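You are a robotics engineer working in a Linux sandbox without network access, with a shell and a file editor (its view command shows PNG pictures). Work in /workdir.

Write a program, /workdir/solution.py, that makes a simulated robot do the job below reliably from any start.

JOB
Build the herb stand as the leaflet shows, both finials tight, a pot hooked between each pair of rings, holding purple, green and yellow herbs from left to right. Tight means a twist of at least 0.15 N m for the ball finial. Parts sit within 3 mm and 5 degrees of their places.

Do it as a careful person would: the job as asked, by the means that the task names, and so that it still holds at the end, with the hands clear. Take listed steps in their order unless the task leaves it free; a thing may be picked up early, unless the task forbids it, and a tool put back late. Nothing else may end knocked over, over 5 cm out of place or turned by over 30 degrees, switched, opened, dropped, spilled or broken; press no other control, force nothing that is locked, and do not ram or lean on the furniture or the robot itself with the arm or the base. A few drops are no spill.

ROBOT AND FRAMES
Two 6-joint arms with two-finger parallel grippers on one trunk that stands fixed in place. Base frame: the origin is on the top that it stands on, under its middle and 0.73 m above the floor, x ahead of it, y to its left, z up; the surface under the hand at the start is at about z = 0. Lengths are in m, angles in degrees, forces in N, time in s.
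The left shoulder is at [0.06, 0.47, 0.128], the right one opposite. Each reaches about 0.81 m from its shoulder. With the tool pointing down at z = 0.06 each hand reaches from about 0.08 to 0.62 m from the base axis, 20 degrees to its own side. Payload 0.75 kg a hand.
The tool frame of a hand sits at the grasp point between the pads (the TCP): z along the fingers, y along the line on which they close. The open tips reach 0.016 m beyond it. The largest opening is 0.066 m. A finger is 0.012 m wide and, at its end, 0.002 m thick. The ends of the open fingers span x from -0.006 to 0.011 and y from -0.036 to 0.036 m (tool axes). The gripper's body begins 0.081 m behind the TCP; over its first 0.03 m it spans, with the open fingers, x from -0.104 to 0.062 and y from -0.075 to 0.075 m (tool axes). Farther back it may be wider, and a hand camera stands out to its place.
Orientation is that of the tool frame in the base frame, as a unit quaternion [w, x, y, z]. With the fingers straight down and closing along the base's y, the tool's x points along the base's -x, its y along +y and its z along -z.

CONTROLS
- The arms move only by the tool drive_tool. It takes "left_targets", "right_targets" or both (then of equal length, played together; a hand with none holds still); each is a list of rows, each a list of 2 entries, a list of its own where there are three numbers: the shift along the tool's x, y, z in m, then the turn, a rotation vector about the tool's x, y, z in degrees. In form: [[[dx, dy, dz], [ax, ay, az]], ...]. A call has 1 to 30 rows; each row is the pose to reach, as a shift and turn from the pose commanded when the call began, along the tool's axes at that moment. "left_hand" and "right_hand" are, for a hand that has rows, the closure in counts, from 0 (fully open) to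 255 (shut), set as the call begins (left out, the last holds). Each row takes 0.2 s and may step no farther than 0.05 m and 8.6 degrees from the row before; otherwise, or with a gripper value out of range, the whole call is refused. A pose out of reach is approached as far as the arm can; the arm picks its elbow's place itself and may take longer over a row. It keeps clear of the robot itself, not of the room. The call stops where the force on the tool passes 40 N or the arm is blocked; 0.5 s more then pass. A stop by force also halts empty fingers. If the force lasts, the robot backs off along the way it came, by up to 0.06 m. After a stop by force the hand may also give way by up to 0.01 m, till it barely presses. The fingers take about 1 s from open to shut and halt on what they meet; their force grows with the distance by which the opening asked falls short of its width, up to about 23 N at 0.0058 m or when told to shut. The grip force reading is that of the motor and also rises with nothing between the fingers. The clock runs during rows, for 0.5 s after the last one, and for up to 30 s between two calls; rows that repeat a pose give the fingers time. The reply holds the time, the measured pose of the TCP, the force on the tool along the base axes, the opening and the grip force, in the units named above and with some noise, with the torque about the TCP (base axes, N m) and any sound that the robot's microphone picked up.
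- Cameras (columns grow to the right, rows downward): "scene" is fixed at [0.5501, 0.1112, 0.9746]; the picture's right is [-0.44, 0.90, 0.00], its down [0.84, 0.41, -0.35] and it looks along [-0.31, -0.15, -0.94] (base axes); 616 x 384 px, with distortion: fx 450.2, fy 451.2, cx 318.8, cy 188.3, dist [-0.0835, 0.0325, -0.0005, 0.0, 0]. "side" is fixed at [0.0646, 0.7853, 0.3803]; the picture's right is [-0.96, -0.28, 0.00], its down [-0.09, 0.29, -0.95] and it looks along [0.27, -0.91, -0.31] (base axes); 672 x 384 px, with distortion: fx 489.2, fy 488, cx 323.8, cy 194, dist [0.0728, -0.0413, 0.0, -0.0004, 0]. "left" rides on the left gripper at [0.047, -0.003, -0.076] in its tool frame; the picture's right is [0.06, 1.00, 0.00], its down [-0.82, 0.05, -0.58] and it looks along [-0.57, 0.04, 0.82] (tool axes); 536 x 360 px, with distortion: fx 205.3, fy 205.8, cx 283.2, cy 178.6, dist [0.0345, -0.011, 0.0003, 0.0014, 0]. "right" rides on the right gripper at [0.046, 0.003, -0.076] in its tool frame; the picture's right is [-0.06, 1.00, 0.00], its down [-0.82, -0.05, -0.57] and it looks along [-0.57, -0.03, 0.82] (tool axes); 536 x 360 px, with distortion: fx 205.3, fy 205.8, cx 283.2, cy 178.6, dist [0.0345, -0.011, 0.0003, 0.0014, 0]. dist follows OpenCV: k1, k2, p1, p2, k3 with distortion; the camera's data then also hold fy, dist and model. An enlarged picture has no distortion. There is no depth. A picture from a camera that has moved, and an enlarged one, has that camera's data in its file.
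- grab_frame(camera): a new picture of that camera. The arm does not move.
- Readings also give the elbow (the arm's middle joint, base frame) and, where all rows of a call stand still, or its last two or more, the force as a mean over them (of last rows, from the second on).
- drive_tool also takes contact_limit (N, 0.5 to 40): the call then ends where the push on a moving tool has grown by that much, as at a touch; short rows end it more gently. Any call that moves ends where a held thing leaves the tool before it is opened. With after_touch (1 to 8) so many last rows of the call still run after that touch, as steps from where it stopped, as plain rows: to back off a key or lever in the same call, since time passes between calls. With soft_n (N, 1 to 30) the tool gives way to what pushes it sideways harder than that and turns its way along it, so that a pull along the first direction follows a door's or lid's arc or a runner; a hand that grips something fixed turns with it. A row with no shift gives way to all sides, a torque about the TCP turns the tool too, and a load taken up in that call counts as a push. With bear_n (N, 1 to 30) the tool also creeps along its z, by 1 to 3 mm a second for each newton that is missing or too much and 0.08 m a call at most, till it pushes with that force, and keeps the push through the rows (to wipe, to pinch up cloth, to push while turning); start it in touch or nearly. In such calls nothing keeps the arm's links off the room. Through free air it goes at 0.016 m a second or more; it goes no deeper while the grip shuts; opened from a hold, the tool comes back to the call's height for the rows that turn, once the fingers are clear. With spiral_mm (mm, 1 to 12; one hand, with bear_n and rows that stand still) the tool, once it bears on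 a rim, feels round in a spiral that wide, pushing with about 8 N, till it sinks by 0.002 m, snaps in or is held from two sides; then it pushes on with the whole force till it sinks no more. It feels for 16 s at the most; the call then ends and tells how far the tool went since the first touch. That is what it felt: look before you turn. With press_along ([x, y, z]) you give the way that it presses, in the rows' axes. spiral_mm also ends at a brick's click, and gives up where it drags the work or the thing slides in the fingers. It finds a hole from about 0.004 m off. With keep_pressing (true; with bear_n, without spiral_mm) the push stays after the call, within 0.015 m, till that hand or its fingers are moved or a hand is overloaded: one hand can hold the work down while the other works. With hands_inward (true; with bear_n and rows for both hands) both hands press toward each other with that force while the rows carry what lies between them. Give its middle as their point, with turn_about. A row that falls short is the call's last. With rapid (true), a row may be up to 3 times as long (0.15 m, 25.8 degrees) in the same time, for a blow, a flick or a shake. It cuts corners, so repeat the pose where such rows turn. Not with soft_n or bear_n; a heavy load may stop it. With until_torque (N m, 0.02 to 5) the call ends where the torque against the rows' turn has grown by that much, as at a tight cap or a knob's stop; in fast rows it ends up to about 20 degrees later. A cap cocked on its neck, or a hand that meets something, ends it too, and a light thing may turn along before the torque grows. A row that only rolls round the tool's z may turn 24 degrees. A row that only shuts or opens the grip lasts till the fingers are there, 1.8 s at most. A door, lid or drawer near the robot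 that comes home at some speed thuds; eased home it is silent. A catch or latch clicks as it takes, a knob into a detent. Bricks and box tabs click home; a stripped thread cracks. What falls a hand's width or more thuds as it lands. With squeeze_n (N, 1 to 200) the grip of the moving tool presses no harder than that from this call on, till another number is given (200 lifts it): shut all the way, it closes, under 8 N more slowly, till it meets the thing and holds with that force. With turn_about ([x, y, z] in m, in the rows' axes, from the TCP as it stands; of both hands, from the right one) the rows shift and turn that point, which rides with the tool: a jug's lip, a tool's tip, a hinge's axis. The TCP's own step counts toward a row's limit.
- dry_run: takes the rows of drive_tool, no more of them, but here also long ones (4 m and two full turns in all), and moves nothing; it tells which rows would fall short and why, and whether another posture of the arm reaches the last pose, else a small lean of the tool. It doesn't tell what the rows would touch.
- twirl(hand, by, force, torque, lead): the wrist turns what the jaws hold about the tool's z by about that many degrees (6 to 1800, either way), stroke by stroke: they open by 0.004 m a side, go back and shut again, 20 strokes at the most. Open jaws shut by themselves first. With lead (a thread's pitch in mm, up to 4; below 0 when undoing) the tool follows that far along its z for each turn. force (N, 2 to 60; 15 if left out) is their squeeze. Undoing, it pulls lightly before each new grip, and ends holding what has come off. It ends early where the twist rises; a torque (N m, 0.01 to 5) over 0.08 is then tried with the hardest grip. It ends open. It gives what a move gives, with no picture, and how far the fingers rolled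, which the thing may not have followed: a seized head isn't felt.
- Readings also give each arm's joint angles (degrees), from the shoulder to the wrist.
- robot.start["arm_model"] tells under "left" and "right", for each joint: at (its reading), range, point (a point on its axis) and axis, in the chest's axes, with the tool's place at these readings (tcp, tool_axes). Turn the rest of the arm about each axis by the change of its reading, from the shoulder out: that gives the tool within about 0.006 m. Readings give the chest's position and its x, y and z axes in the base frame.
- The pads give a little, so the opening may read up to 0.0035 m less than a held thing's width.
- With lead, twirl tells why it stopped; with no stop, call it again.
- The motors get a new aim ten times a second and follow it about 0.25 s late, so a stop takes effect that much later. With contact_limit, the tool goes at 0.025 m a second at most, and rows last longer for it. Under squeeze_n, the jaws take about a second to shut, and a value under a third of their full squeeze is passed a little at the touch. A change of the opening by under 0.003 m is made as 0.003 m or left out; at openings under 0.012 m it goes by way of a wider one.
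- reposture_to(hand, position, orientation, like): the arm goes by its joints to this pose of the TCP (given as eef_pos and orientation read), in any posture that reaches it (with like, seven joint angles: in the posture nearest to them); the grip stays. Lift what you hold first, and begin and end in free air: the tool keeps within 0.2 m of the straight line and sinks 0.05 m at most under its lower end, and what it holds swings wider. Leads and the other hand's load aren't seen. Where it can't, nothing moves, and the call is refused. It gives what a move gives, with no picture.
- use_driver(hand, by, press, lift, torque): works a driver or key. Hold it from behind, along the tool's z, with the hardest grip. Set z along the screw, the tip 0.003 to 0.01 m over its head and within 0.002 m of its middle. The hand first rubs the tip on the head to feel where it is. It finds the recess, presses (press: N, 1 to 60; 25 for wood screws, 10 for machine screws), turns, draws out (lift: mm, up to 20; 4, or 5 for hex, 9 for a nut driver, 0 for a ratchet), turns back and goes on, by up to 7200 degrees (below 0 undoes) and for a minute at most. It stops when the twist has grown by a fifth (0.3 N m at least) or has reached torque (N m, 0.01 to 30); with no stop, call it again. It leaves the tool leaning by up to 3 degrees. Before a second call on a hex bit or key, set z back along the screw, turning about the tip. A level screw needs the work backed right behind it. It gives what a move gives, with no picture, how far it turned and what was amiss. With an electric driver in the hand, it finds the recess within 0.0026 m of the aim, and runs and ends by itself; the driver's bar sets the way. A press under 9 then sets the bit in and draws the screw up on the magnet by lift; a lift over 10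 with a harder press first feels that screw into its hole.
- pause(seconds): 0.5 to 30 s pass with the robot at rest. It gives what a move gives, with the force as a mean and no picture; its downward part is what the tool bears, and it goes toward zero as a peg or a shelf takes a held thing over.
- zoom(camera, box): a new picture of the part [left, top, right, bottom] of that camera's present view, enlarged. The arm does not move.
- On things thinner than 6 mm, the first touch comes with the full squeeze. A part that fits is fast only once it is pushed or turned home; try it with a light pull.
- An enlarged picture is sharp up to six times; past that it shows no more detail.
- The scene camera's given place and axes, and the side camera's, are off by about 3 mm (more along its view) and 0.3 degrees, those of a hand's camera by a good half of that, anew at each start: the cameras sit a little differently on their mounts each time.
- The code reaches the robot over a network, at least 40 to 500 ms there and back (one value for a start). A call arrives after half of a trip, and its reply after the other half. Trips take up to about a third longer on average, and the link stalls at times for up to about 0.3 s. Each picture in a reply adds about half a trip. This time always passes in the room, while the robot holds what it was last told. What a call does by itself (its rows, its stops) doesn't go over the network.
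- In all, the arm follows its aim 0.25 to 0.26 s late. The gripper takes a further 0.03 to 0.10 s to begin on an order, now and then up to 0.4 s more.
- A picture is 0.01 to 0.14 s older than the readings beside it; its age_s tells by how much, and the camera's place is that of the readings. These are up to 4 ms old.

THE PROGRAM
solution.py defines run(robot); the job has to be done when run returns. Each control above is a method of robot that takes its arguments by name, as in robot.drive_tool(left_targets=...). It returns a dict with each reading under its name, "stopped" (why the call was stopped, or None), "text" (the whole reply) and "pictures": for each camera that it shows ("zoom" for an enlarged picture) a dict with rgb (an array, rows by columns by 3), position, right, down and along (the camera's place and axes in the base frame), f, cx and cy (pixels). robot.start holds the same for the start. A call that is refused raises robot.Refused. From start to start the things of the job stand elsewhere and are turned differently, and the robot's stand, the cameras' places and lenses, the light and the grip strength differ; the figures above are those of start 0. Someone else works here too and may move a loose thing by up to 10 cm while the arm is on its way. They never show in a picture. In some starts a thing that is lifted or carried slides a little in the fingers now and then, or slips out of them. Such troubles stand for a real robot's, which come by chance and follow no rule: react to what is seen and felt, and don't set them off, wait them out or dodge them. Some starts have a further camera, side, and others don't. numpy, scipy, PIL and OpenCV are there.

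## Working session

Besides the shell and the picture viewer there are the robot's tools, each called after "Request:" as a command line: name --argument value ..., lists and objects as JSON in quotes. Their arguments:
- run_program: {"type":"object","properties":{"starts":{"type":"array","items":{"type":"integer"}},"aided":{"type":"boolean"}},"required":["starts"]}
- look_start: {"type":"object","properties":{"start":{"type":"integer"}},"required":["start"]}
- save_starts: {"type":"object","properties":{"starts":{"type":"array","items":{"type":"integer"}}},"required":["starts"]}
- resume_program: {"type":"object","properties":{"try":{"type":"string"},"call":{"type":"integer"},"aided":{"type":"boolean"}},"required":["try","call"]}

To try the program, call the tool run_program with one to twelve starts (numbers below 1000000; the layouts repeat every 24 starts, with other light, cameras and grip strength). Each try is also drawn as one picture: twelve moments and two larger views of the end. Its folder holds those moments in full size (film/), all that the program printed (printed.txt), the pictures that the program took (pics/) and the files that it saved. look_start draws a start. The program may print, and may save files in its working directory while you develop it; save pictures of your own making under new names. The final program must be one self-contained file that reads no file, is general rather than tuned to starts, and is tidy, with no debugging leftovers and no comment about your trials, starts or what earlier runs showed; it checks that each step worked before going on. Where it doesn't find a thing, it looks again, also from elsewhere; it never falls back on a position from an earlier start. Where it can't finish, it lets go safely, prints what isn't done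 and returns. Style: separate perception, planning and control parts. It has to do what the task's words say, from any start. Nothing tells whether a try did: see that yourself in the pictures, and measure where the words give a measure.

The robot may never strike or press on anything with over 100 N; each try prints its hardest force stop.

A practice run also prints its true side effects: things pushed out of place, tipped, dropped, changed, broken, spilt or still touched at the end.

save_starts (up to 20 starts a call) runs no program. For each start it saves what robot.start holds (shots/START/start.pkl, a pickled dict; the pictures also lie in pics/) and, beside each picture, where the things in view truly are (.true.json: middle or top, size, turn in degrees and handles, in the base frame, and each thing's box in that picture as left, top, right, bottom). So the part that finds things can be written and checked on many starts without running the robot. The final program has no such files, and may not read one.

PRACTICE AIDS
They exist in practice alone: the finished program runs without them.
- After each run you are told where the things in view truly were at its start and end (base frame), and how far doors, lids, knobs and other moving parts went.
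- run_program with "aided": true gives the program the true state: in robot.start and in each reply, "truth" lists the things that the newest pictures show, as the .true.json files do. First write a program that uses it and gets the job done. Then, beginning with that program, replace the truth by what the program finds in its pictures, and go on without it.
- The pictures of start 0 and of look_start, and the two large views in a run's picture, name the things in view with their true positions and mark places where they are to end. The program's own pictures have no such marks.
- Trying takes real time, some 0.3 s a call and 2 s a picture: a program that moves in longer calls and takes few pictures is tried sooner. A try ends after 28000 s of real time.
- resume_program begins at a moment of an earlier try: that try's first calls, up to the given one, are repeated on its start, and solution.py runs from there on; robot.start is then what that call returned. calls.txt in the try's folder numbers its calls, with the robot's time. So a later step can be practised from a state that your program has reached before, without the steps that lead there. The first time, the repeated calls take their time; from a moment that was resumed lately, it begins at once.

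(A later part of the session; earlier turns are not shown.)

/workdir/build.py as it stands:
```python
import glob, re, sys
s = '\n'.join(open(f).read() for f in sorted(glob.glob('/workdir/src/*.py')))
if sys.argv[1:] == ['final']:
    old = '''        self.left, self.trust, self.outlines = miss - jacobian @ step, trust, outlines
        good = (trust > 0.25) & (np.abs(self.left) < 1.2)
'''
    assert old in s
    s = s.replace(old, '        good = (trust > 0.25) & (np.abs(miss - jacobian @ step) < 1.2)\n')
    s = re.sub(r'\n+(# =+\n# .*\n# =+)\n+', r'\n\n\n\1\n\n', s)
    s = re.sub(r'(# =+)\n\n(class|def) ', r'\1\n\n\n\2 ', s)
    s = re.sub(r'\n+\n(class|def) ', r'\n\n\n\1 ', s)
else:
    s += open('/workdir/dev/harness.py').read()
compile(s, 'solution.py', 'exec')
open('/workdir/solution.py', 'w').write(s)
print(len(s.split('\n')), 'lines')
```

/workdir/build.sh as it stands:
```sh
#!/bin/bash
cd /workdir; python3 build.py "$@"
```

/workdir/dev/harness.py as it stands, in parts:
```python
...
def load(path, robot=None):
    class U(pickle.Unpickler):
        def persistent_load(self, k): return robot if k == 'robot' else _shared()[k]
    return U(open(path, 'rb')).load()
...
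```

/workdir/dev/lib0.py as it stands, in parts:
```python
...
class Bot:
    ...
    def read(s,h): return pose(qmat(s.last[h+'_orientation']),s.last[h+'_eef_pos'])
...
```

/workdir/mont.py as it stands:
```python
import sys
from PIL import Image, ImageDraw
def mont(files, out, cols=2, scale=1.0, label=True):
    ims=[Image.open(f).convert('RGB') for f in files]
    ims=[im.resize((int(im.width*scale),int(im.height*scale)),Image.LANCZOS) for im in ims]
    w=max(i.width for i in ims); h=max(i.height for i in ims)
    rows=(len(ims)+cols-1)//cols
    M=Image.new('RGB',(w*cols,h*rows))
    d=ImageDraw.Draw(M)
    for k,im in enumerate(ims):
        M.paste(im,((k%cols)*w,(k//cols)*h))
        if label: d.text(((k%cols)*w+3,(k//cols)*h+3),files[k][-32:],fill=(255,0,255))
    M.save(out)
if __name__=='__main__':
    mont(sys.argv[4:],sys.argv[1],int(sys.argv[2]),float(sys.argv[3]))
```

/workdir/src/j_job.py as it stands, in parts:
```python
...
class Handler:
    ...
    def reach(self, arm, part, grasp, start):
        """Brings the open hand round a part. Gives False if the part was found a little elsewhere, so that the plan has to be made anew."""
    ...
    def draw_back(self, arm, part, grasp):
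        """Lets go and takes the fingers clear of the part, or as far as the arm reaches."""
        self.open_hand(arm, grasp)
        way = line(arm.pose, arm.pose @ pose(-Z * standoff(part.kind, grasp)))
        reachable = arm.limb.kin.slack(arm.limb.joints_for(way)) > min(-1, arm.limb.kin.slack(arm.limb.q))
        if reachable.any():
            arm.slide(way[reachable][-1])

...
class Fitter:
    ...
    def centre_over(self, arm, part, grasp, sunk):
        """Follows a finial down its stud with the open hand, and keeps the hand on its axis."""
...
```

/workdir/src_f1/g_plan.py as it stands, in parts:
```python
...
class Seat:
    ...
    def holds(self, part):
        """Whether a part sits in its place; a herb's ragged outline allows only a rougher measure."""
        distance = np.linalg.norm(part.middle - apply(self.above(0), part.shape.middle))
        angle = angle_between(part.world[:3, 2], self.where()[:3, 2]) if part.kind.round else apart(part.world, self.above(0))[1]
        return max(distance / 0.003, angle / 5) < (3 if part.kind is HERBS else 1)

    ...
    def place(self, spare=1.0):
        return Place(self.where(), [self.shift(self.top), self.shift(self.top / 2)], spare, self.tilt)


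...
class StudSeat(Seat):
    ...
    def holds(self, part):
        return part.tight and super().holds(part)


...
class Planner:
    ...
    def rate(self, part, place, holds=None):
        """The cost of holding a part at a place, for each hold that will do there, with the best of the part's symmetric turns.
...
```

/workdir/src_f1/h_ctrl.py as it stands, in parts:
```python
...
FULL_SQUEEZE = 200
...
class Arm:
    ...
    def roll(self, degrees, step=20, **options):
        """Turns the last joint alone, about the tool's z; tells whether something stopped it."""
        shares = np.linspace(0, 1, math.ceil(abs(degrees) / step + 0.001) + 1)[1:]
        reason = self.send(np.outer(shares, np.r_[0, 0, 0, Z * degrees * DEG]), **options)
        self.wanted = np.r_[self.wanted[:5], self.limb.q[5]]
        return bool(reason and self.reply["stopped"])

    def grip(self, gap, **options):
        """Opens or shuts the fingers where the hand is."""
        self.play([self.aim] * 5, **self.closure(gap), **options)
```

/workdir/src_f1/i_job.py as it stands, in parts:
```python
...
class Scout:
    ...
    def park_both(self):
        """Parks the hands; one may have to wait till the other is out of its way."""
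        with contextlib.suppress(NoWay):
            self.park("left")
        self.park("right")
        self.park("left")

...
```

Request:
run_program --starts '[12,13,14,15,16,17,18,19,20,21,22,23]' --aided false

```text
start 12: the program ran to its end; ended at 1314 s after 971 calls; force stops 0; side effects: none; picture: runs/033_start12/film.png
truly, at the start (base frame, m): name plate middle [0.375, -0.033, 0.026], turned -90.0 degrees; square post middle [0.34, -0.258, 0.086], turned -90.0 degrees; square rail middle [0.164, -0.033, 0.026], turned -90.0 degrees; hanging pot middle [0.326, 0.287, 0.049], turned -90.0 degrees; round rail middle [0.106, -0.033, 0.024], turned -90.0 degrees; purple lavender bunch middle [-0.023, -0.313, 0.022], turned -79.0 degrees; yellow camomile bunch middle [0.354, -0.322, 0.06], turned -114.0 degrees; hanging pot middle [0.211, 0.287, 0.049], turned -90.0 degrees; green basil bunch middle [0.184, -0.376, 0.06], turned -115.0 degrees; square post middle [0.34, 0.192, 0.086], turned -90.0 degrees; hanging pot middle [0.166, 0.192, 0.049], turned -90.0 degrees; ball finial middle [0.26, 0.192, 0.027], turned -90.0 degrees; ball finial middle [0.26, -0.258, 0.027], turned -90.0 degrees; leaflet middle [0.53, -0.009, 0.133], turned -93.0 degrees; herb stand foot middle [0.26, -0.033, 0.032], turned -90.0 degrees; white work board middle [0.24, -0.033, 0.017], turned -90.0 degrees
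truly, at the end (base frame, m): name plate middle [0.22, -0.032, 0.046], turned -90.0 degrees; square post middle [0.284, -0.177, 0.106], turned -3.0 degrees; square rail middle [0.285, -0.032, 0.105], turned -90.0 degrees; hanging pot middle [0.258, -0.122, 0.133], turned -90.0 degrees; round rail middle [0.284, -0.032, 0.166], turned -90.0 degrees; purple lavender bunch middle [0.247, 0.057, 0.147], turned 46.0 degrees; yellow camomile bunch middle [0.246, -0.123, 0.147], turned -143.0 degrees; hanging pot middle [0.257, -0.034, 0.133], turned -90.0 degrees; green basil bunch middle [0.248, -0.034, 0.147], turned -159.0 degrees; square post middle [0.285, 0.112, 0.106], turned -93.0 degrees; hanging pot middle [0.257, 0.056, 0.133], turned -90.0 degrees; ball finial middle [0.284, 0.112, 0.192], turned -139.0 degrees; ball finial middle [0.284, -0.177, 0.192], turned -78.0 degrees
square rail: the square rail has left the right hand
pot: the left arm can't bring the pot there as it is held
The herb stand is built.

start 13: the program ran to its end; ended at 1421 s after 1157 calls; force stops 0; side effects: none; picture: runs/033_start13/film.png
truly, at the start (base frame, m): name plate middle [0.425, 0.017, 0.026], turned -90.0 degrees; square post middle [0.39, -0.208, 0.086], turned -90.0 degrees; square rail middle [0.214, 0.017, 0.026], turned -90.0 degrees; hanging pot middle [0.376, 0.337, 0.049], turned -90.0 degrees; round rail middle [0.156, 0.017, 0.024], turned -90.0 degrees; purple lavender bunch middle [0.143, -0.199, 0.06], turned -100.0 degrees; yellow camomile bunch middle [0.458, -0.409, 0.022], turned -171.0 degrees; hanging pot middle [0.261, 0.337, 0.049], turned -90.0 degrees; green basil bunch middle [0.266, -0.275, 0.06], turned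 -5.0 degrees; square post middle [0.39, 0.242, 0.086], turned -90.0 degrees; hanging pot middle [0.216, 0.242, 0.049], turned -90.0 degrees; ball finial middle [0.31, 0.242, 0.027], turned -90.0 degrees; ball finial middle [0.31, -0.208, 0.027], turned -90.0 degrees; herb stand foot middle [0.31, 0.017, 0.032], turned -90.0 degrees; white work board middle [0.29, 0.017, 0.017], turned -90.0 degrees; leaflet middle [0.582, 0.023, 0.133], turned -91.0 degrees
truly, at the end (base frame, m): name plate middle [0.27, 0.018, 0.046], turned -90.0 degrees; square post middle [0.335, -0.128, 0.106], turned -3.0 degrees; square rail middle [0.335, 0.017, 0.105], turned -90.0 degrees; hanging pot middle [0.308, -0.07, 0.134], turned -90.0 degrees; round rail middle [0.335, 0.018, 0.166], turned -90.0 degrees; purple lavender bunch middle [0.299, 0.106, 0.148], turned -10.0 degrees; yellow camomile bunch middle [0.298, -0.069, 0.148], turned -29.0 degrees; hanging pot middle [0.308, 0.017, 0.134], turned -90.0 degrees; green basil bunch middle [0.297, 0.016, 0.148], turned -64.0 degrees; square post middle [0.335, 0.162, 0.106], turned 177.0 degrees; hanging pot middle [0.308, 0.106, 0.134], turned -90.0 degrees; ball finial middle [0.335, 0.162, 0.192], turned -123.0 degrees; ball finial middle [0.334, -0.128, 0.192], turned 82.0 degrees
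square rail: the square rail does not sit right
The herb stand is built.

start 14: the program ran to its end; ended at 1504 s after 1021 calls; force stops 0; side effects: none; picture: runs/033_start14/film.png
truly, at the start (base frame, m): name plate middle [0.475, -0.033, 0.026], turned -90.0 degrees; square post middle [0.44, -0.258, 0.086], turned -90.0 degrees; square rail middle [0.264, -0.033, 0.026], turned -90.0 degrees; hanging pot middle [0.426, 0.287, 0.049], turned -90.0 degrees; round rail middle [0.206, -0.033, 0.024], turned -90.0 degrees; purple lavender bunch middle [0.331, -0.464, 0.022], turned 10.0 degrees; yellow camomile bunch middle [0.352, -0.324, 0.06], turned 177.0 degrees; hanging pot middle [0.311, 0.287, 0.049], turned -90.0 degrees; green basil bunch middle [0.249, -0.308, 0.06], turned -149.0 degrees; square post middle [0.44, 0.192, 0.086], turned -90.0 degrees; hanging pot middle [0.266, 0.192, 0.049], turned -90.0 degrees; ball finial middle [0.36, 0.192, 0.027], turned -90.0 degrees; ball finial middle [0.349, -0.26, 0.021], turned -92.0 degrees; herb stand foot middle [0.36, -0.033, 0.032], turned -90.0 degrees; white work board middle [0.34, -0.033, 0.017], turned -90.0 degrees; leaflet middle [0.622, 0.035, 0.133], turned -91.0 degrees
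truly, at the end (base frame, m): name plate middle [0.319, -0.033, 0.046], turned -90.0 degrees; square post middle [0.384, -0.178, 0.106], turned -92.0 degrees; square rail middle [0.384, -0.033, 0.105], turned -90.0 degrees; hanging pot middle [0.357, -0.121, 0.133], turned -90.0 degrees; round rail middle [0.383, -0.032, 0.166], turned 90.0 degrees; purple lavender bunch middle [0.347, 0.057, 0.147], turned 150.0 degrees; yellow camomile bunch middle [0.345, -0.122, 0.147], turned 131.0 degrees; hanging pot middle [0.357, -0.032, 0.133], turned -90.0 degrees; green basil bunch middle [0.347, -0.033, 0.147], turned 166.0 degrees; square post middle [0.384, 0.113, 0.106], turned 178.0 degrees; hanging pot middle [0.357, 0.057, 0.133], turned -90.0 degrees; ball finial middle [0.383, 0.113, 0.192], turned -137.0 degrees; ball finial middle [0.383, -0.178, 0.192], turned 176.0 degrees
The herb stand is built.

start 15: the program ran to its end; ended at 1506 s after 1130 calls; force stops 0; side effects: none; picture: runs/033_start15/film.png
truly, at the start (base frame, m): name plate middle [0.425, 0.017, 0.026], turned -90.0 degrees; square post middle [0.39, -0.208, 0.086], turned -90.0 degrees; square rail middle [0.214, 0.017, 0.026], turned -90.0 degrees; hanging pot middle [0.376, 0.337, 0.049], turned -90.0 degrees; round rail middle [0.156, 0.017, 0.024], turned -90.0 degrees; purple lavender bunch middle [0.161, -0.296, 0.06], turned -148.0 degrees; yellow camomile bunch middle [0.443, -0.293, 0.06], turned -127.0 degrees; hanging pot middle [0.259, 0.344, 0.049], turned -126.0 degrees; green basil bunch middle [0.32, -0.284, 0.06], turned 162.0 degrees; square post middle [0.39, 0.242, 0.086], turned -90.0 degrees; hanging pot middle [0.216, 0.242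, 0.049], turned -90.0 degrees; ball finial middle [0.318, 0.254, 0.021], turned 59.0 degrees; ball finial middle [0.31, -0.208, 0.027], turned -90.0 degrees; herb stand foot middle [0.31, 0.017, 0.032], turned -90.0 degrees; white work board middle [0.29, 0.017, 0.017], turned -90.0 degrees; leaflet middle [0.569, 0.006, 0.133], turned -93.0 degrees
truly, at the end (base frame, m): name plate middle [0.269, 0.016, 0.046], turned -90.0 degrees; square post middle [0.334, -0.129, 0.106], turned -3.0 degrees; square rail middle [0.335, 0.016, 0.105], turned -90.0 degrees; hanging pot middle [0.307, 0.018, 0.133], turned -90.0 degrees; round rail middle [0.334, 0.017, 0.166], turned -90.0 degrees; purple lavender bunch middle [0.298, 0.105, 0.148], turned -88.0 degrees; yellow camomile bunch middle [0.294, -0.071, 0.147], turned -164.0 degrees; hanging pot middle [0.307, -0.071, 0.133], turned -90.0 degrees; green basil bunch middle [0.297, 0.019, 0.147], turned 139.0 degrees; square post middle [0.334, 0.162, 0.106], turned 177.0 degrees; hanging pot middle [0.308, 0.105, 0.133], turned -90.0 degrees; ball finial middle [0.334, 0.162, 0.192], turned 143.0 degrees; ball finial middle [0.333, -0.129, 0.192], turned 16.0 degrees
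The herb stand is built.

start 16: the program ran to its end; ended at 1499 s after 952 calls; force stops 0; side effects: none; picture: runs/033_start16/film.png
truly, at the start (base frame, m): name plate middle [0.425, 0.017, 0.026], turned -90.0 degrees; square post middle [0.39, -0.208, 0.086], turned -90.0 degrees; square rail middle [0.214, 0.017, 0.026], turned -90.0 degrees; hanging pot middle [0.372, 0.317, 0.049], turned 105.0 degrees; round rail middle [0.156, 0.017, 0.024], turned -90.0 degrees; purple lavender bunch middle [0.288, -0.312, 0.06], turned 46.0 degrees; yellow camomile bunch middle [0.443, -0.297, 0.06], turned -129.0 degrees; hanging pot middle [0.261, 0.337, 0.049], turned -90.0 degrees; green basil bunch middle [0.233, -0.224, 0.06], turned 141.0 degrees; square post middle [0.39, 0.242, 0.086], turned -90.0 degrees; hanging pot middle [0.194, 0.245, 0.049], turned -25.0 degrees; ball finial middle [0.31, 0.242, 0.027], turned -90.0 degrees; ball finial middle [0.31, -0.208, 0.027], turned -90.0 degrees; herb stand foot middle [0.31, 0.017, 0.032], turned -90.0 degrees; white work board middle [0.29, 0.017, 0.017], turned -90.0 degrees; leaflet middle [0.573, 0.078, 0.133], turned -93.0 degrees
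truly, at the end (base frame, m): name plate middle [0.269, 0.016, 0.046], turned -90.0 degrees; square post middle [0.334, -0.128, 0.106], turned -2.0 degrees; square rail middle [0.335, 0.017, 0.105], turned -90.0 degrees; hanging pot middle [0.307, 0.018, 0.133], turned -90.0 degrees; round rail middle [0.333, 0.018, 0.166], turned -90.0 degrees; purple lavender bunch middle [0.297, 0.107, 0.147], turned 17.0 degrees; yellow camomile bunch middle [0.297, -0.069, 0.147], turned -164.0 degrees; hanging pot middle [0.307, -0.07, 0.133], turned -90.0 degrees; green basil bunch middle [0.296, 0.017, 0.147], turned 76.0 degrees; square post middle [0.334, 0.162, 0.106], turned 177.0 degrees; hanging pot middle [0.307, 0.105, 0.133], turned -90.0 degrees; ball finial middle [0.333, 0.162, 0.192], turned -126.0 degrees; ball finial middle [0.333, -0.128, 0.192], turned 101.0 degrees
The herb stand is built.

start 17: the program ran to its end; ended at 1428 s after 999 calls; force stops 0; side effects: none; picture: runs/033_start17/film.png
truly, at the start (base frame, m): name plate middle [0.425, 0.017, 0.026], turned -90.0 degrees; square post middle [0.39, -0.208, 0.086], turned -90.0 degrees; square rail middle [0.214, 0.017, 0.026], turned -90.0 degrees; hanging pot middle [0.376, 0.337, 0.049], turned -90.0 degrees; round rail middle [0.156, 0.017, 0.024], turned -90.0 degrees; purple lavender bunch middle [0.159, -0.189, 0.06], turned -170.0 degrees; yellow camomile bunch middle [0.443, -0.303, 0.06], turned -148.0 degrees; hanging pot middle [0.25, 0.352, 0.049], turned -56.0 degrees; green basil bunch middle [0.169, -0.295, 0.06], turned 29.0 degrees; square post middle [0.39, 0.242, 0.086], turned -90.0 degrees; hanging pot middle [0.216, 0.242, 0.049],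 turned -90.0 degrees; ball finial middle [0.31, 0.242, 0.027], turned -90.0 degrees; ball finial middle [0.31, -0.208, 0.027], turned -90.0 degrees; herb stand foot middle [0.31, 0.017, 0.032], turned -90.0 degrees; white work board middle [0.29, 0.017, 0.017], turned -90.0 degrees; leaflet middle [0.574, 0.033, 0.133], turned -86.0 degrees
truly, at the end (base frame, m): name plate middle [0.27, 0.018, 0.046], turned -90.0 degrees; square post middle [0.335, -0.128, 0.106], turned -3.0 degrees; square rail middle [0.335, 0.017, 0.105], turned -90.0 degrees; hanging pot middle [0.308, 0.017, 0.133], turned -90.0 degrees; round rail middle [0.334, 0.017, 0.166], turned -90.0 degrees; purple lavender bunch middle [0.296, 0.104, 0.147], turned -97.0 degrees; yellow camomile bunch middle [0.299, -0.07, 0.148], turned -164.0 degrees; hanging pot middle [0.308, -0.069, 0.133], turned -90.0 degrees; green basil bunch middle [0.297, 0.019, 0.148], turned -105.0 degrees; square post middle [0.335, 0.162, 0.106], turned 177.0 degrees; hanging pot middle [0.308, 0.105, 0.133], turned -90.0 degrees; ball finial middle [0.334, 0.162, 0.192], turned -123.0 degrees; ball finial middle [0.334, -0.128, 0.192], turned -95.0 degrees
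pot: the pot lies otherwise in the left hand than planned
pot: the pot lies otherwise in the left hand than planned
pot: the pot lies otherwise in the left hand than planned
The herb stand is built.

start 18: the program ran to its end; ended at 1603 s after 1103 calls; force stops 0; side effects: none; picture: runs/033_start18/film.png
truly, at the start (base frame, m): name plate middle [0.425, 0.017, 0.026], turned -90.0 degrees; square post middle [0.39, -0.208, 0.086], turned -90.0 degrees; square rail middle [0.214, 0.017, 0.026], turned -90.0 degrees; hanging pot middle [0.376, 0.337, 0.049], turned -90.0 degrees; round rail middle [0.156, 0.017, 0.024], turned -90.0 degrees; purple lavender bunch middle [0.146, -0.252, 0.06], turned 174.0 degrees; yellow camomile bunch middle [0.373, -0.442, 0.022], turned -174.0 degrees; hanging pot middle [0.26, 0.331, 0.049], turned -2.0 degrees; green basil bunch middle [0.276, -0.424, 0.022], turned -168.0 degrees; square post middle [0.39, 0.242, 0.086], turned -90.0 degrees; hanging pot middle [0.216, 0.242, 0.049], turned -90.0 degrees; ball finial middle [0.31, 0.242, 0.027], turned -90.0 degrees; ball finial middle [0.31, -0.208, 0.027], turned -90.0 degrees; herb stand foot middle [0.31, 0.017, 0.032], turned -90.0 degrees; white work board middle [0.29, 0.017, 0.017], turned -90.0 degrees; leaflet middle [0.561, -0.012, 0.133], turned -90.0 degrees
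truly, at the end (base frame, m): name plate middle [0.27, 0.018, 0.046], turned -90.0 degrees; square post middle [0.334, -0.128, 0.106], turned -3.0 degrees; square rail middle [0.335, 0.017, 0.105], turned -90.0 degrees; hanging pot middle [0.308, -0.071, 0.133], turned -90.0 degrees; round rail middle [0.334, 0.017, 0.166], turned -90.0 degrees; purple lavender bunch middle [0.297, 0.107, 0.148], turned 83.0 degrees; yellow camomile bunch middle [0.298, -0.071, 0.148], turned -29.0 degrees; hanging pot middle [0.308, 0.019, 0.133], turned -90.0 degrees; green basil bunch middle [0.298, 0.02, 0.148], turned -167.0 degrees; square post middle [0.334, 0.163, 0.106], turned 178.0 degrees; hanging pot middle [0.308, 0.105, 0.133], turned -90.0 degrees; ball finial middle [0.334, 0.163, 0.192], turned -126.0 degrees; ball finial middle [0.333, -0.128, 0.192], turned -76.0 degrees
pot: the pot lies otherwise in the left hand than planned
green herb: the green herb lies otherwise in the right hand than planned
yellow herb: the yellow herb did not stay where it was put
yellow herb: the yellow herb is not where it seemed to be
The herb stand is built.

start 19: the program ran to its end; ended at 1442 s after 944 calls; force stops 0; side effects: none; picture: runs/033_start19/film.png
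truly, at the start (base frame, m): name plate middle [0.375, -0.033, 0.026], turned -90.0 degrees; square post middle [0.34, -0.258, 0.086], turned -90.0 degrees; square rail middle [0.164, -0.033, 0.026], turned -90.0 degrees; hanging pot middle [0.342, 0.298, 0.049], turned -5.0 degrees; round rail middle [0.106, -0.033, 0.024], turned -90.0 degrees; purple lavender bunch middle [0.089, -0.306, 0.06], turned -107.0 degrees; yellow camomile bunch middle [0.342, -0.336, 0.06], turned -157.0 degrees; hanging pot middle [0.213, 0.281, 0.049], turned 86.0 degrees; green basil bunch middle [0.215, -0.379, 0.06], turned 114.0 degrees; square post middle [0.34, 0.192, 0.086], turned -90.0 degrees; hanging pot middle [0.166, 0.192, 0.049], turned -90.0 degrees; ball finial middle [0.26, 0.192, 0.027], turned -90.0 degrees; ball finial middle [0.26, -0.258, 0.027], turned -90.0 degrees; leaflet middle [0.515, -0.031, 0.133], turned -88.0 degrees; herb stand foot middle [0.26, -0.033, 0.032], turned -90.0 degrees; white work board middle [0.24, -0.033, 0.017], turned -90.0 degrees
truly, at the end (base frame, m): name plate middle [0.22, -0.033, 0.046], turned -90.0 degrees; square post middle [0.284, -0.178, 0.106], turned -3.0 degrees; square rail middle [0.285, -0.033, 0.105], turned -90.0 degrees; hanging pot middle [0.258, -0.12, 0.133], turned -90.0 degrees; round rail middle [0.284, -0.033, 0.166], turned -90.0 degrees; purple lavender bunch middle [0.247, 0.056, 0.147], turned 13.0 degrees; yellow camomile bunch middle [0.246, -0.119, 0.147], turned 172.0 degrees; hanging pot middle [0.258, -0.034, 0.133], turned -90.0 degrees; green basil bunch middle [0.248, -0.035, 0.147], turned 82.0 degrees; square post middle [0.285, 0.112, 0.106], turned -92.0 degrees; hanging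 pot middle [0.258, 0.055, 0.133], turned -90.0 degrees; ball finial middle [0.285, 0.112, 0.192], turned -138.0 degrees; ball finial middle [0.284, -0.178, 0.192], turned -95.0 degrees
pot: the left arm can't reach that far
The herb stand is built.

start 20: the program ran to its end; ended at 1442 s after 964 calls; force stops 0; side effects: none; picture: runs/033_start20/film.png
truly, at the start (base frame, m): name plate middle [0.375, -0.033, 0.026], turned -90.0 degrees; square post middle [0.34, -0.258, 0.086], turned -90.0 degrees; square rail middle [0.164, -0.033, 0.026], turned -90.0 degrees; hanging pot middle [0.326, 0.287, 0.049], turned -90.0 degrees; round rail middle [0.106, -0.033, 0.024], turned -90.0 degrees; purple lavender bunch middle [0.205, -0.329, 0.03], turned 130.0 degrees; yellow camomile bunch middle [0.098, -0.325, 0.06], turned 138.0 degrees; hanging pot middle [0.211, 0.287, 0.049], turned -90.0 degrees; green basil bunch middle [0.194, -0.265, 0.06], turned 167.0 degrees; square post middle [0.34, 0.192, 0.086], turned -90.0 degrees; hanging pot middle [0.166, 0.192, 0.049], turned -90.0 degrees; ball finial middle [0.272, 0.205, 0.021], turned -6.0 degrees; ball finial middle [0.26, -0.258, 0.027], turned -90.0 degrees; leaflet middle [0.522, -0.007, 0.133], turned -88.0 degrees; herb stand foot middle [0.26, -0.033, 0.032], turned -90.0 degrees; white work board middle [0.24, -0.033, 0.017], turned -90.0 degrees
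truly, at the end (base frame, m): name plate middle [0.22, -0.032, 0.046], turned -90.0 degrees; square post middle [0.284, -0.178, 0.106], turned -3.0 degrees; square rail middle [0.285, -0.032, 0.105], turned -90.0 degrees; hanging pot middle [0.257, -0.119, 0.133], turned -90.0 degrees; round rail middle [0.284, -0.032, 0.166], turned -90.0 degrees; purple lavender bunch middle [0.247, 0.055, 0.148], turned 164.0 degrees; yellow camomile bunch middle [0.248, -0.119, 0.147], turned -87.0 degrees; hanging pot middle [0.258, -0.033, 0.133], turned -90.0 degrees; green basil bunch middle [0.248, -0.033, 0.148], turned 91.0 degrees; square post middle [0.284, 0.112, 0.106], turned -92.0 degrees; hanging pot middle [0.258, 0.055, 0.133], turned -90.0 degrees; ball finial middle [0.284, 0.112, 0.192], turned 83.0 degrees; ball finial middle [0.283, -0.178, 0.192], turned 87.0 degrees
The herb stand is built.

start 21: the program ran to its end; ended at 1370 s after 984 calls; force stops 0; side effects: none; picture: runs/033_start21/film.png
truly, at the start (base frame, m): name plate middle [0.425, 0.017, 0.026], turned -90.0 degrees; square post middle [0.39, -0.208, 0.086], turned -90.0 degrees; square rail middle [0.214, 0.017, 0.026], turned -90.0 degrees; hanging pot middle [0.362, 0.322, 0.049], turned -64.0 degrees; round rail middle [0.156, 0.017, 0.024], turned -90.0 degrees; purple lavender bunch middle [0.198, -0.297, 0.06], turned -114.0 degrees; yellow camomile bunch middle [0.537, -0.327, 0.022], turned -84.0 degrees; hanging pot middle [0.261, 0.337, 0.049], turned -90.0 degrees; green basil bunch middle [0.325, -0.324, 0.06], turned -48.0 degrees; square post middle [0.39, 0.242, 0.086], turned -90.0 degrees; hanging pot middle [0.216, 0.242, 0.049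], turned -90.0 degrees; ball finial middle [0.31, 0.242, 0.027], turned -90.0 degrees; ball finial middle [0.315, -0.222, 0.021], turned -4.0 degrees; herb stand foot middle [0.31, 0.017, 0.032], turned -90.0 degrees; white work board middle [0.29, 0.017, 0.017], turned -90.0 degrees; leaflet middle [0.585, -0.056, 0.133], turned -90.0 degrees
truly, at the end (base frame, m): name plate middle [0.269, 0.017, 0.046], turned -90.0 degrees; square post middle [0.334, -0.128, 0.106], turned -2.0 degrees; square rail middle [0.335, 0.017, 0.105], turned -90.0 degrees; hanging pot middle [0.307, 0.018, 0.133], turned -90.0 degrees; round rail middle [0.334, 0.017, 0.166], turned -90.0 degrees; purple lavender bunch middle [0.298, 0.107, 0.148], turned 170.0 degrees; yellow camomile bunch middle [0.298, -0.07, 0.147], turned -39.0 degrees; hanging pot middle [0.307, -0.07, 0.133], turned -90.0 degrees; green basil bunch middle [0.296, 0.018, 0.147], turned -49.0 degrees; square post middle [0.334, 0.162, 0.106], turned 177.0 degrees; hanging pot middle [0.308, 0.106, 0.133], turned -90.0 degrees; ball finial middle [0.333, 0.162, 0.192], turned -127.0 degrees; ball finial middle [0.333, -0.128, 0.192], turned 78.0 degrees
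The herb stand is built.

start 22: the program ran to its end; ended at 1376 s after 964 calls; force stops 0; side effects: none; picture: runs/033_start22/film.png
truly, at the start (base frame, m): name plate middle [0.425, 0.017, 0.026], turned -90.0 degrees; square post middle [0.39, -0.208, 0.086], turned -90.0 degrees; square rail middle [0.214, 0.017, 0.026], turned -90.0 degrees; hanging pot middle [0.374, 0.353, 0.049], turned 56.0 degrees; round rail middle [0.156, 0.017, 0.024], turned -90.0 degrees; purple lavender bunch middle [0.333, -0.285, 0.06], turned -113.0 degrees; yellow camomile bunch middle [0.173, -0.321, 0.06], turned 145.0 degrees; hanging pot middle [0.261, 0.337, 0.049], turned -90.0 degrees; green basil bunch middle [0.14, -0.245, 0.06], turned -65.0 degrees; square post middle [0.39, 0.242, 0.086], turned -90.0 degrees; hanging pot middle [0.216, 0.242, 0.049], turned -90.0 degrees; ball finial middle [0.31, 0.242, 0.027], turned -90.0 degrees; ball finial middle [0.303, -0.226, 0.021], turned -97.0 degrees; herb stand foot middle [0.31, 0.017, 0.032], turned -90.0 degrees; white work board middle [0.29, 0.017, 0.017], turned -90.0 degrees; leaflet middle [0.582, 0.018, 0.133], turned -90.0 degrees
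truly, at the end (base frame, m): name plate middle [0.27, 0.018, 0.046], turned -90.0 degrees; square post middle [0.334, -0.128, 0.106], turned -3.0 degrees; square rail middle [0.335, 0.017, 0.105], turned -90.0 degrees; hanging pot middle [0.308, -0.07, 0.133], turned -90.0 degrees; round rail middle [0.334, 0.017, 0.166], turned -90.0 degrees; purple lavender bunch middle [0.298, 0.106, 0.148], turned -143.0 degrees; yellow camomile bunch middle [0.298, -0.07, 0.148], turned -50.0 degrees; hanging pot middle [0.308, 0.017, 0.133], turned -90.0 degrees; green basil bunch middle [0.297, 0.018, 0.148], turned -5.0 degrees; square post middle [0.335, 0.162, 0.106], turned 177.0 degrees; hanging pot middle [0.308, 0.105, 0.133], turned -90.0 degrees; ball finial middle [0.334, 0.162, 0.192], turned -124.0 degrees; ball finial middle [0.334, -0.128, 0.192], turned 94.0 degrees
The herb stand is built.

start 23: the program ran to its end; ended at 1150 s after 875 calls; force stops 0; side effects: none; picture: runs/033_start23/film.png
truly, at the start (base frame, m): name plate middle [0.425, -0.033, 0.026], turned -90.0 degrees; square post middle [0.39, -0.258, 0.086], turned -90.0 degrees; square rail middle [0.214, -0.033, 0.026], turned -90.0 degrees; hanging pot middle [0.376, 0.287, 0.049], turned -90.0 degrees; round rail middle [0.156, -0.033, 0.024], turned -90.0 degrees; purple lavender bunch middle [0.198, -0.325, 0.06], turned -166.0 degrees; yellow camomile bunch middle [0.374, -0.384, 0.06], turned 73.0 degrees; hanging pot middle [0.261, 0.287, 0.049], turned -90.0 degrees; green basil bunch middle [0.277, -0.372, 0.06], turned -28.0 degrees; square post middle [0.39, 0.192, 0.086], turned -90.0 degrees; hanging pot middle [0.216, 0.192, 0.049],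 turned -90.0 degrees; ball finial middle [0.31, 0.192, 0.027], turned -90.0 degrees; ball finial middle [0.31, -0.258, 0.027], turned -90.0 degrees; herb stand foot middle [0.31, -0.033, 0.032], turned -90.0 degrees; white work board middle [0.29, -0.033, 0.017], turned -90.0 degrees; leaflet middle [0.565, -0.036, 0.133], turned -90.0 degrees
truly, at the end (base frame, m): name plate middle [0.27, -0.032, 0.046], turned -90.0 degrees; square post middle [0.335, -0.178, 0.106], turned -3.0 degrees; square rail middle [0.335, -0.033, 0.105], turned -90.0 degrees; hanging pot middle [0.308, -0.122, 0.133], turned -90.0 degrees; round rail middle [0.334, -0.033, 0.166], turned -90.0 degrees; purple lavender bunch middle [0.298, 0.055, 0.148], turned -121.0 degrees; yellow camomile bunch middle [0.297, -0.12, 0.147], turned 58.0 degrees; hanging pot middle [0.308, -0.033, 0.133], turned -90.0 degrees; green basil bunch middle [0.297, -0.033, 0.148], turned -59.0 degrees; square post middle [0.335, 0.112, 0.106], turned 177.0 degrees; hanging pot middle [0.308, 0.054, 0.133], turned -90.0 degrees; ball finial middle [0.334, 0.112, 0.192], turned -139.0 degrees; ball finial middle [0.334, -0.178, 0.192], turned -93.0 degrees
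pot: the pot is not where it was
The herb stand is built.
```

```bash
cd /workdir; ls runs/033_start12 runs/033_start12/film; python3 -c "
from PIL import Image
print(Image.open('runs/033_start12/film.png').size)"; grep -a -n "" runs/033_start12/calls.txt | sed -n 1,5p | cut -c1-250; wc -l runs/033_start12/calls.txt; ls runs/033_start12/pics | tail -5
```

```text
runs/033_start12:
calls.txt
film
film.png
pics
printed.txt
solution.py

runs/033_start12/film:
00_0s.png
01_33s.png
02_88s.png
03_131s.png
04_211s.png
05_300s.png
06_451s.png
07_623s.png
08_772s.png
09_906s.png
10_1133s.png
11_1314s.png
(1280, 1000)
1:1 3.5 s drive_tool
2:2 6.2 s drive_tool
3:3 6.3 s grab_frame
4:4 9.0 s grab_frame
5:5 12.8 s drive_tool
971 runs/033_start12/calls.txt
993_right.png
994_zoom.json
994_zoom.png
997_right.json
997_right.png
```

View /workdir/runs/033_start12/film.png

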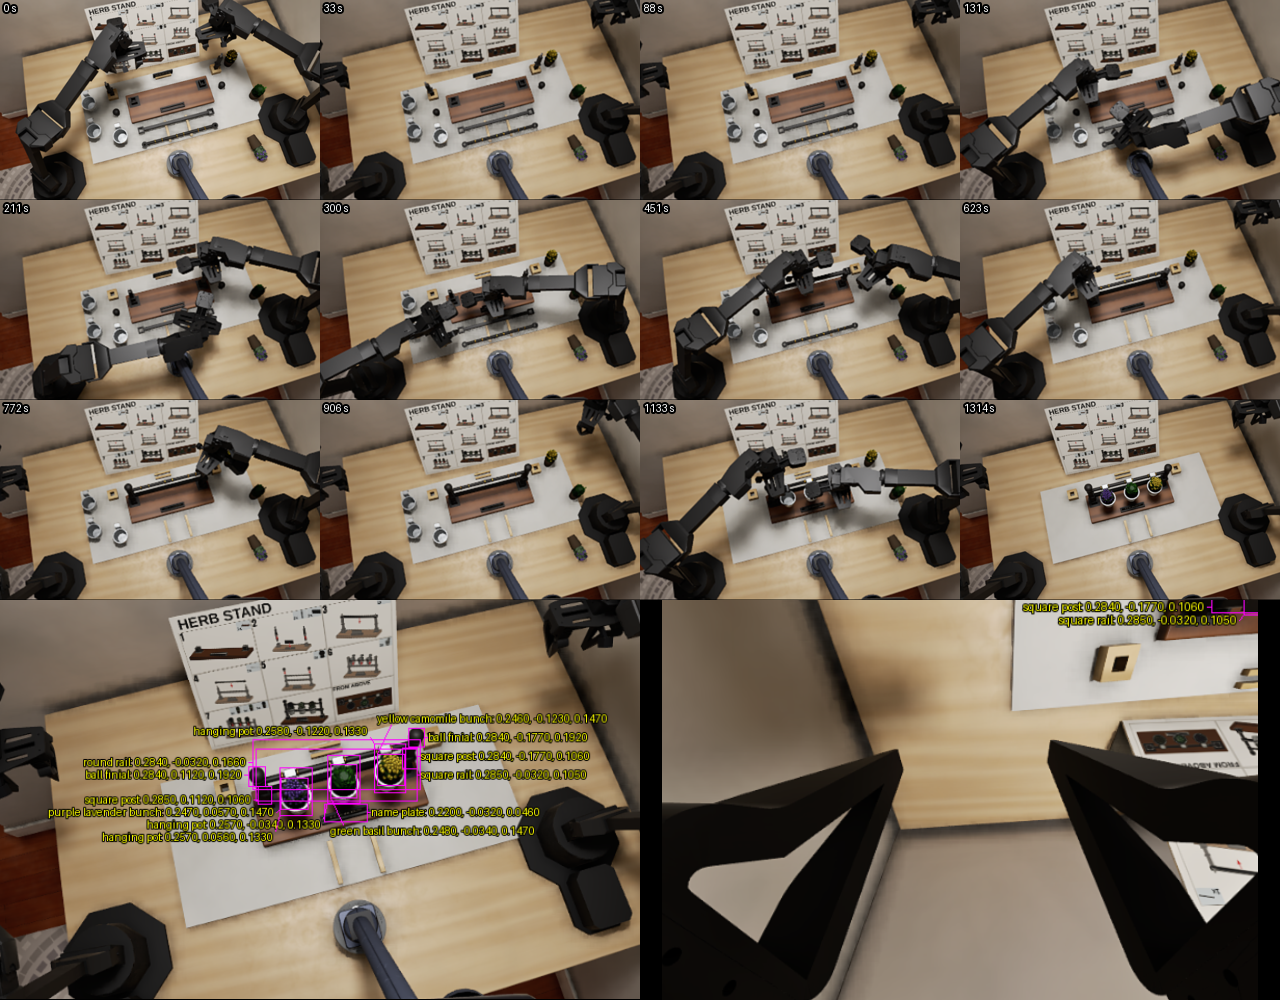

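```bash
cd /workdir && rm -f v/m.png && python3 - <<'EOF'
import cv2,glob,json,numpy as np
tiles=[]
for s in range(12,24):
    d=f'runs/033_start{s}'; im=cv2.imread(sorted(glob.glob(d+'/film/*.png'))[-1]); j=json.load(open(d+'/pics/000_scene.json'))
    P=np.array([0.29,0,0.1])-np.array(j['position']); z=P@j['along']
    u=j['cx']+j['f']*(P@j['right'])/z; v=j['cy']+j['f']*(P@j['down'])/z; k=im.shape[1]/cv2.imread(d+'/pics/000_scene.png').shape[1]
    h=0.27*j['f']/z*k
    t=cv2.resize(cv2.getRectSubPix(im,(int(2*h),int(1.6*h)),(u*k,v*k)),(400,320),interpolation=cv2.INTER_CUBIC)
    cv2.putText(t,str(s),(5,22),0,0.8,(255,0,255),2); tiles.append(t)
cv2.imwrite('v/m.png',np.vstack([np.hstack(tiles[i:i+4]) for i in (0,4,8)]))
EOF
```

```text
(no output)
```

View /workdir/v/m.png

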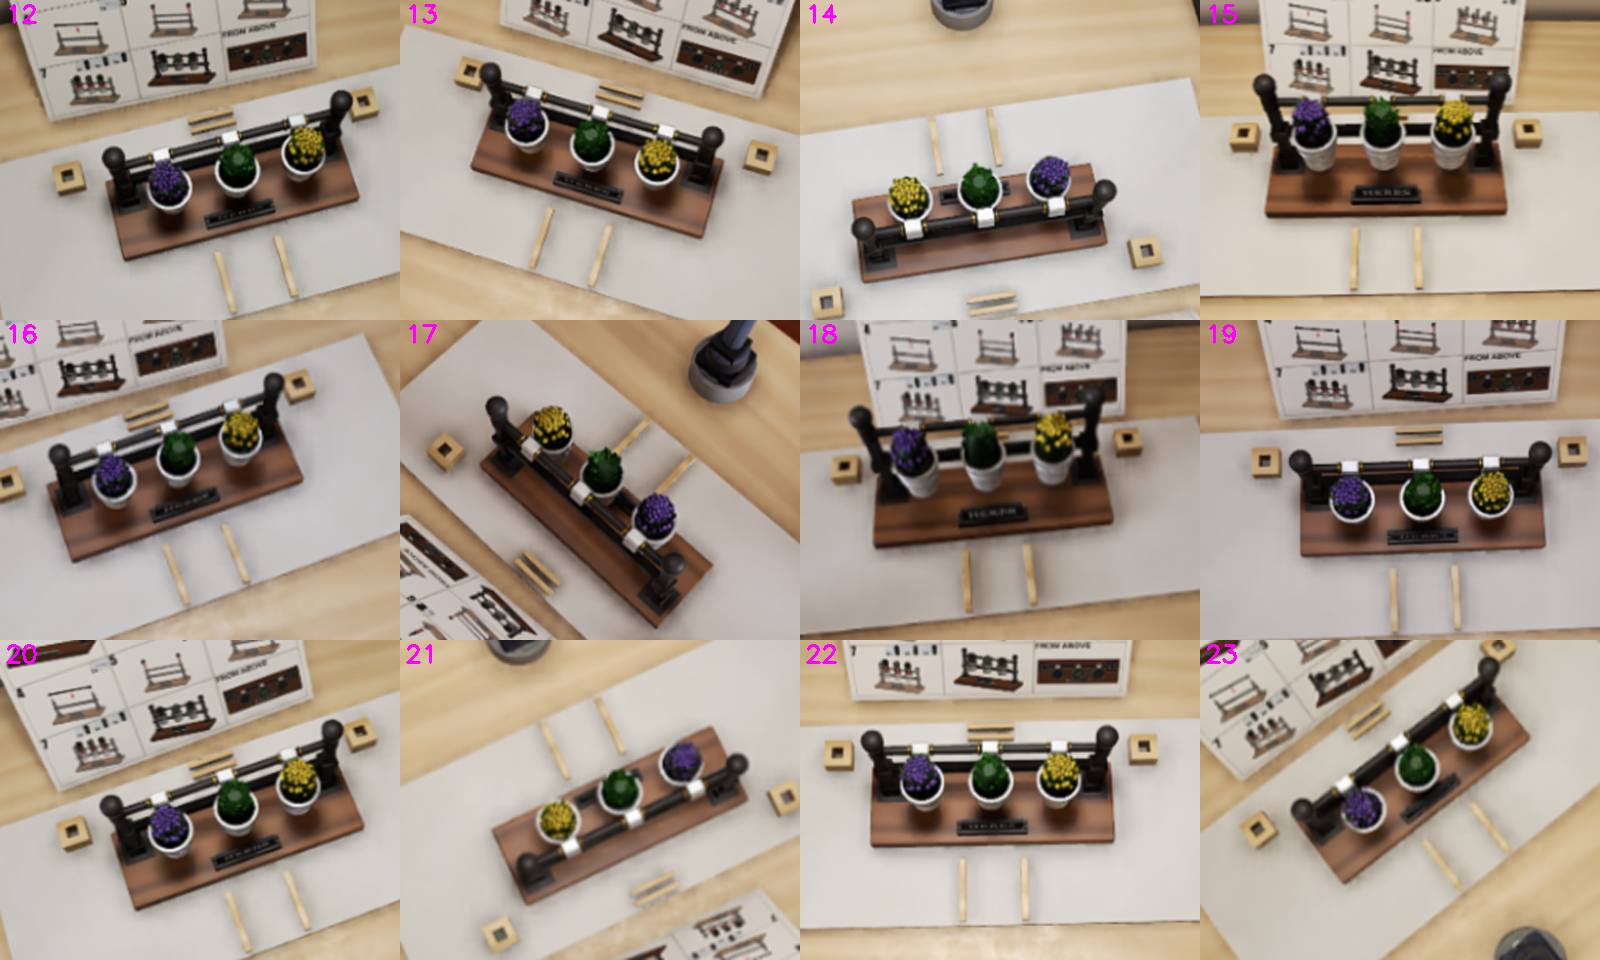

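```bash
cd /workdir && cat runs/033_start17/printed.txt | head; sed -n 1,3p runs/033_start17/calls.txt; ls runs/033_start17/pics | wc -l; ls runs/033_start17/film runs/033_start18/film | tr '\n' ' '; rm -f v/m.png; python3 mont.py v/m.png 2 0.62 runs/033_start17/film.png runs/033_start18/film.png
```

```text
pot: the pot lies otherwise in the left hand than planned
pot: the pot lies otherwise in the left hand than planned
pot: the pot lies otherwise in the left hand than planned
The herb stand is built.
1 3.3 s drive_tool
2 6.5 s drive_tool
3 6.7 s grab_frame
1046
runs/033_start17/film: 00_0s.png 01_46s.png 02_84s.png 03_140s.png 04_231s.png 05_320s.png 06_489s.png 07_640s.png 08_792s.png 09_978s.png 10_1165s.png 11_1428s.png  runs/033_start18/film: 00_0s.png 01_49s.png 02_100s.png 03_168s.png 04_265s.png 05_420s.png 06_586s.png 07_767s.png 08_985s.png 09_1213s.png 10_1422s.png 11_1603s.png 
```

```bash
cd /workdir && cat > dev/x_undo.py <<'EOF'
exec(open('/workdir/dev/script.py').read())
_script = script
def script(job, spy, first):
    _script(job, spy, first)
    for seat in job.seats[5:7]:
        part = seat.part; holds = job.planner.rate(part, seat.place()); hand, grasp = min(holds, key=lambda h: holds[h].cost); arm = job.arms[hand]
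        job.scout.park_both()
        for _ in range(3):
            if job.handler.reach(arm, part, grasp, seat.place()): break
        job.fitter.centre_over(arm, part, grasp, 0)
        idle = []
        for _ in range(4): arm.roll(-3, 1); idle.append(round(-arm.twist, 2))
        arm.grip(0.0, squeeze_n=FULL_SQUEEZE); tw = []
        for _ in range(30): q = arm.limb.q[5]; arm.roll(-1.5, 0.5); tw.append(round(-arm.twist, 2))
        arm.grip(grasp.opening)
        print('UNDO', hand, 'idle', idle, 'held', tw)
        job.handler.draw_back(arm, part, grasp)
    job.scout.park_both()
EOF
echo '{"cap":4800,"script":"x_undo.py","last":7}' > dev/conf.json; ./build.sh
```

```text
2755 lines
```

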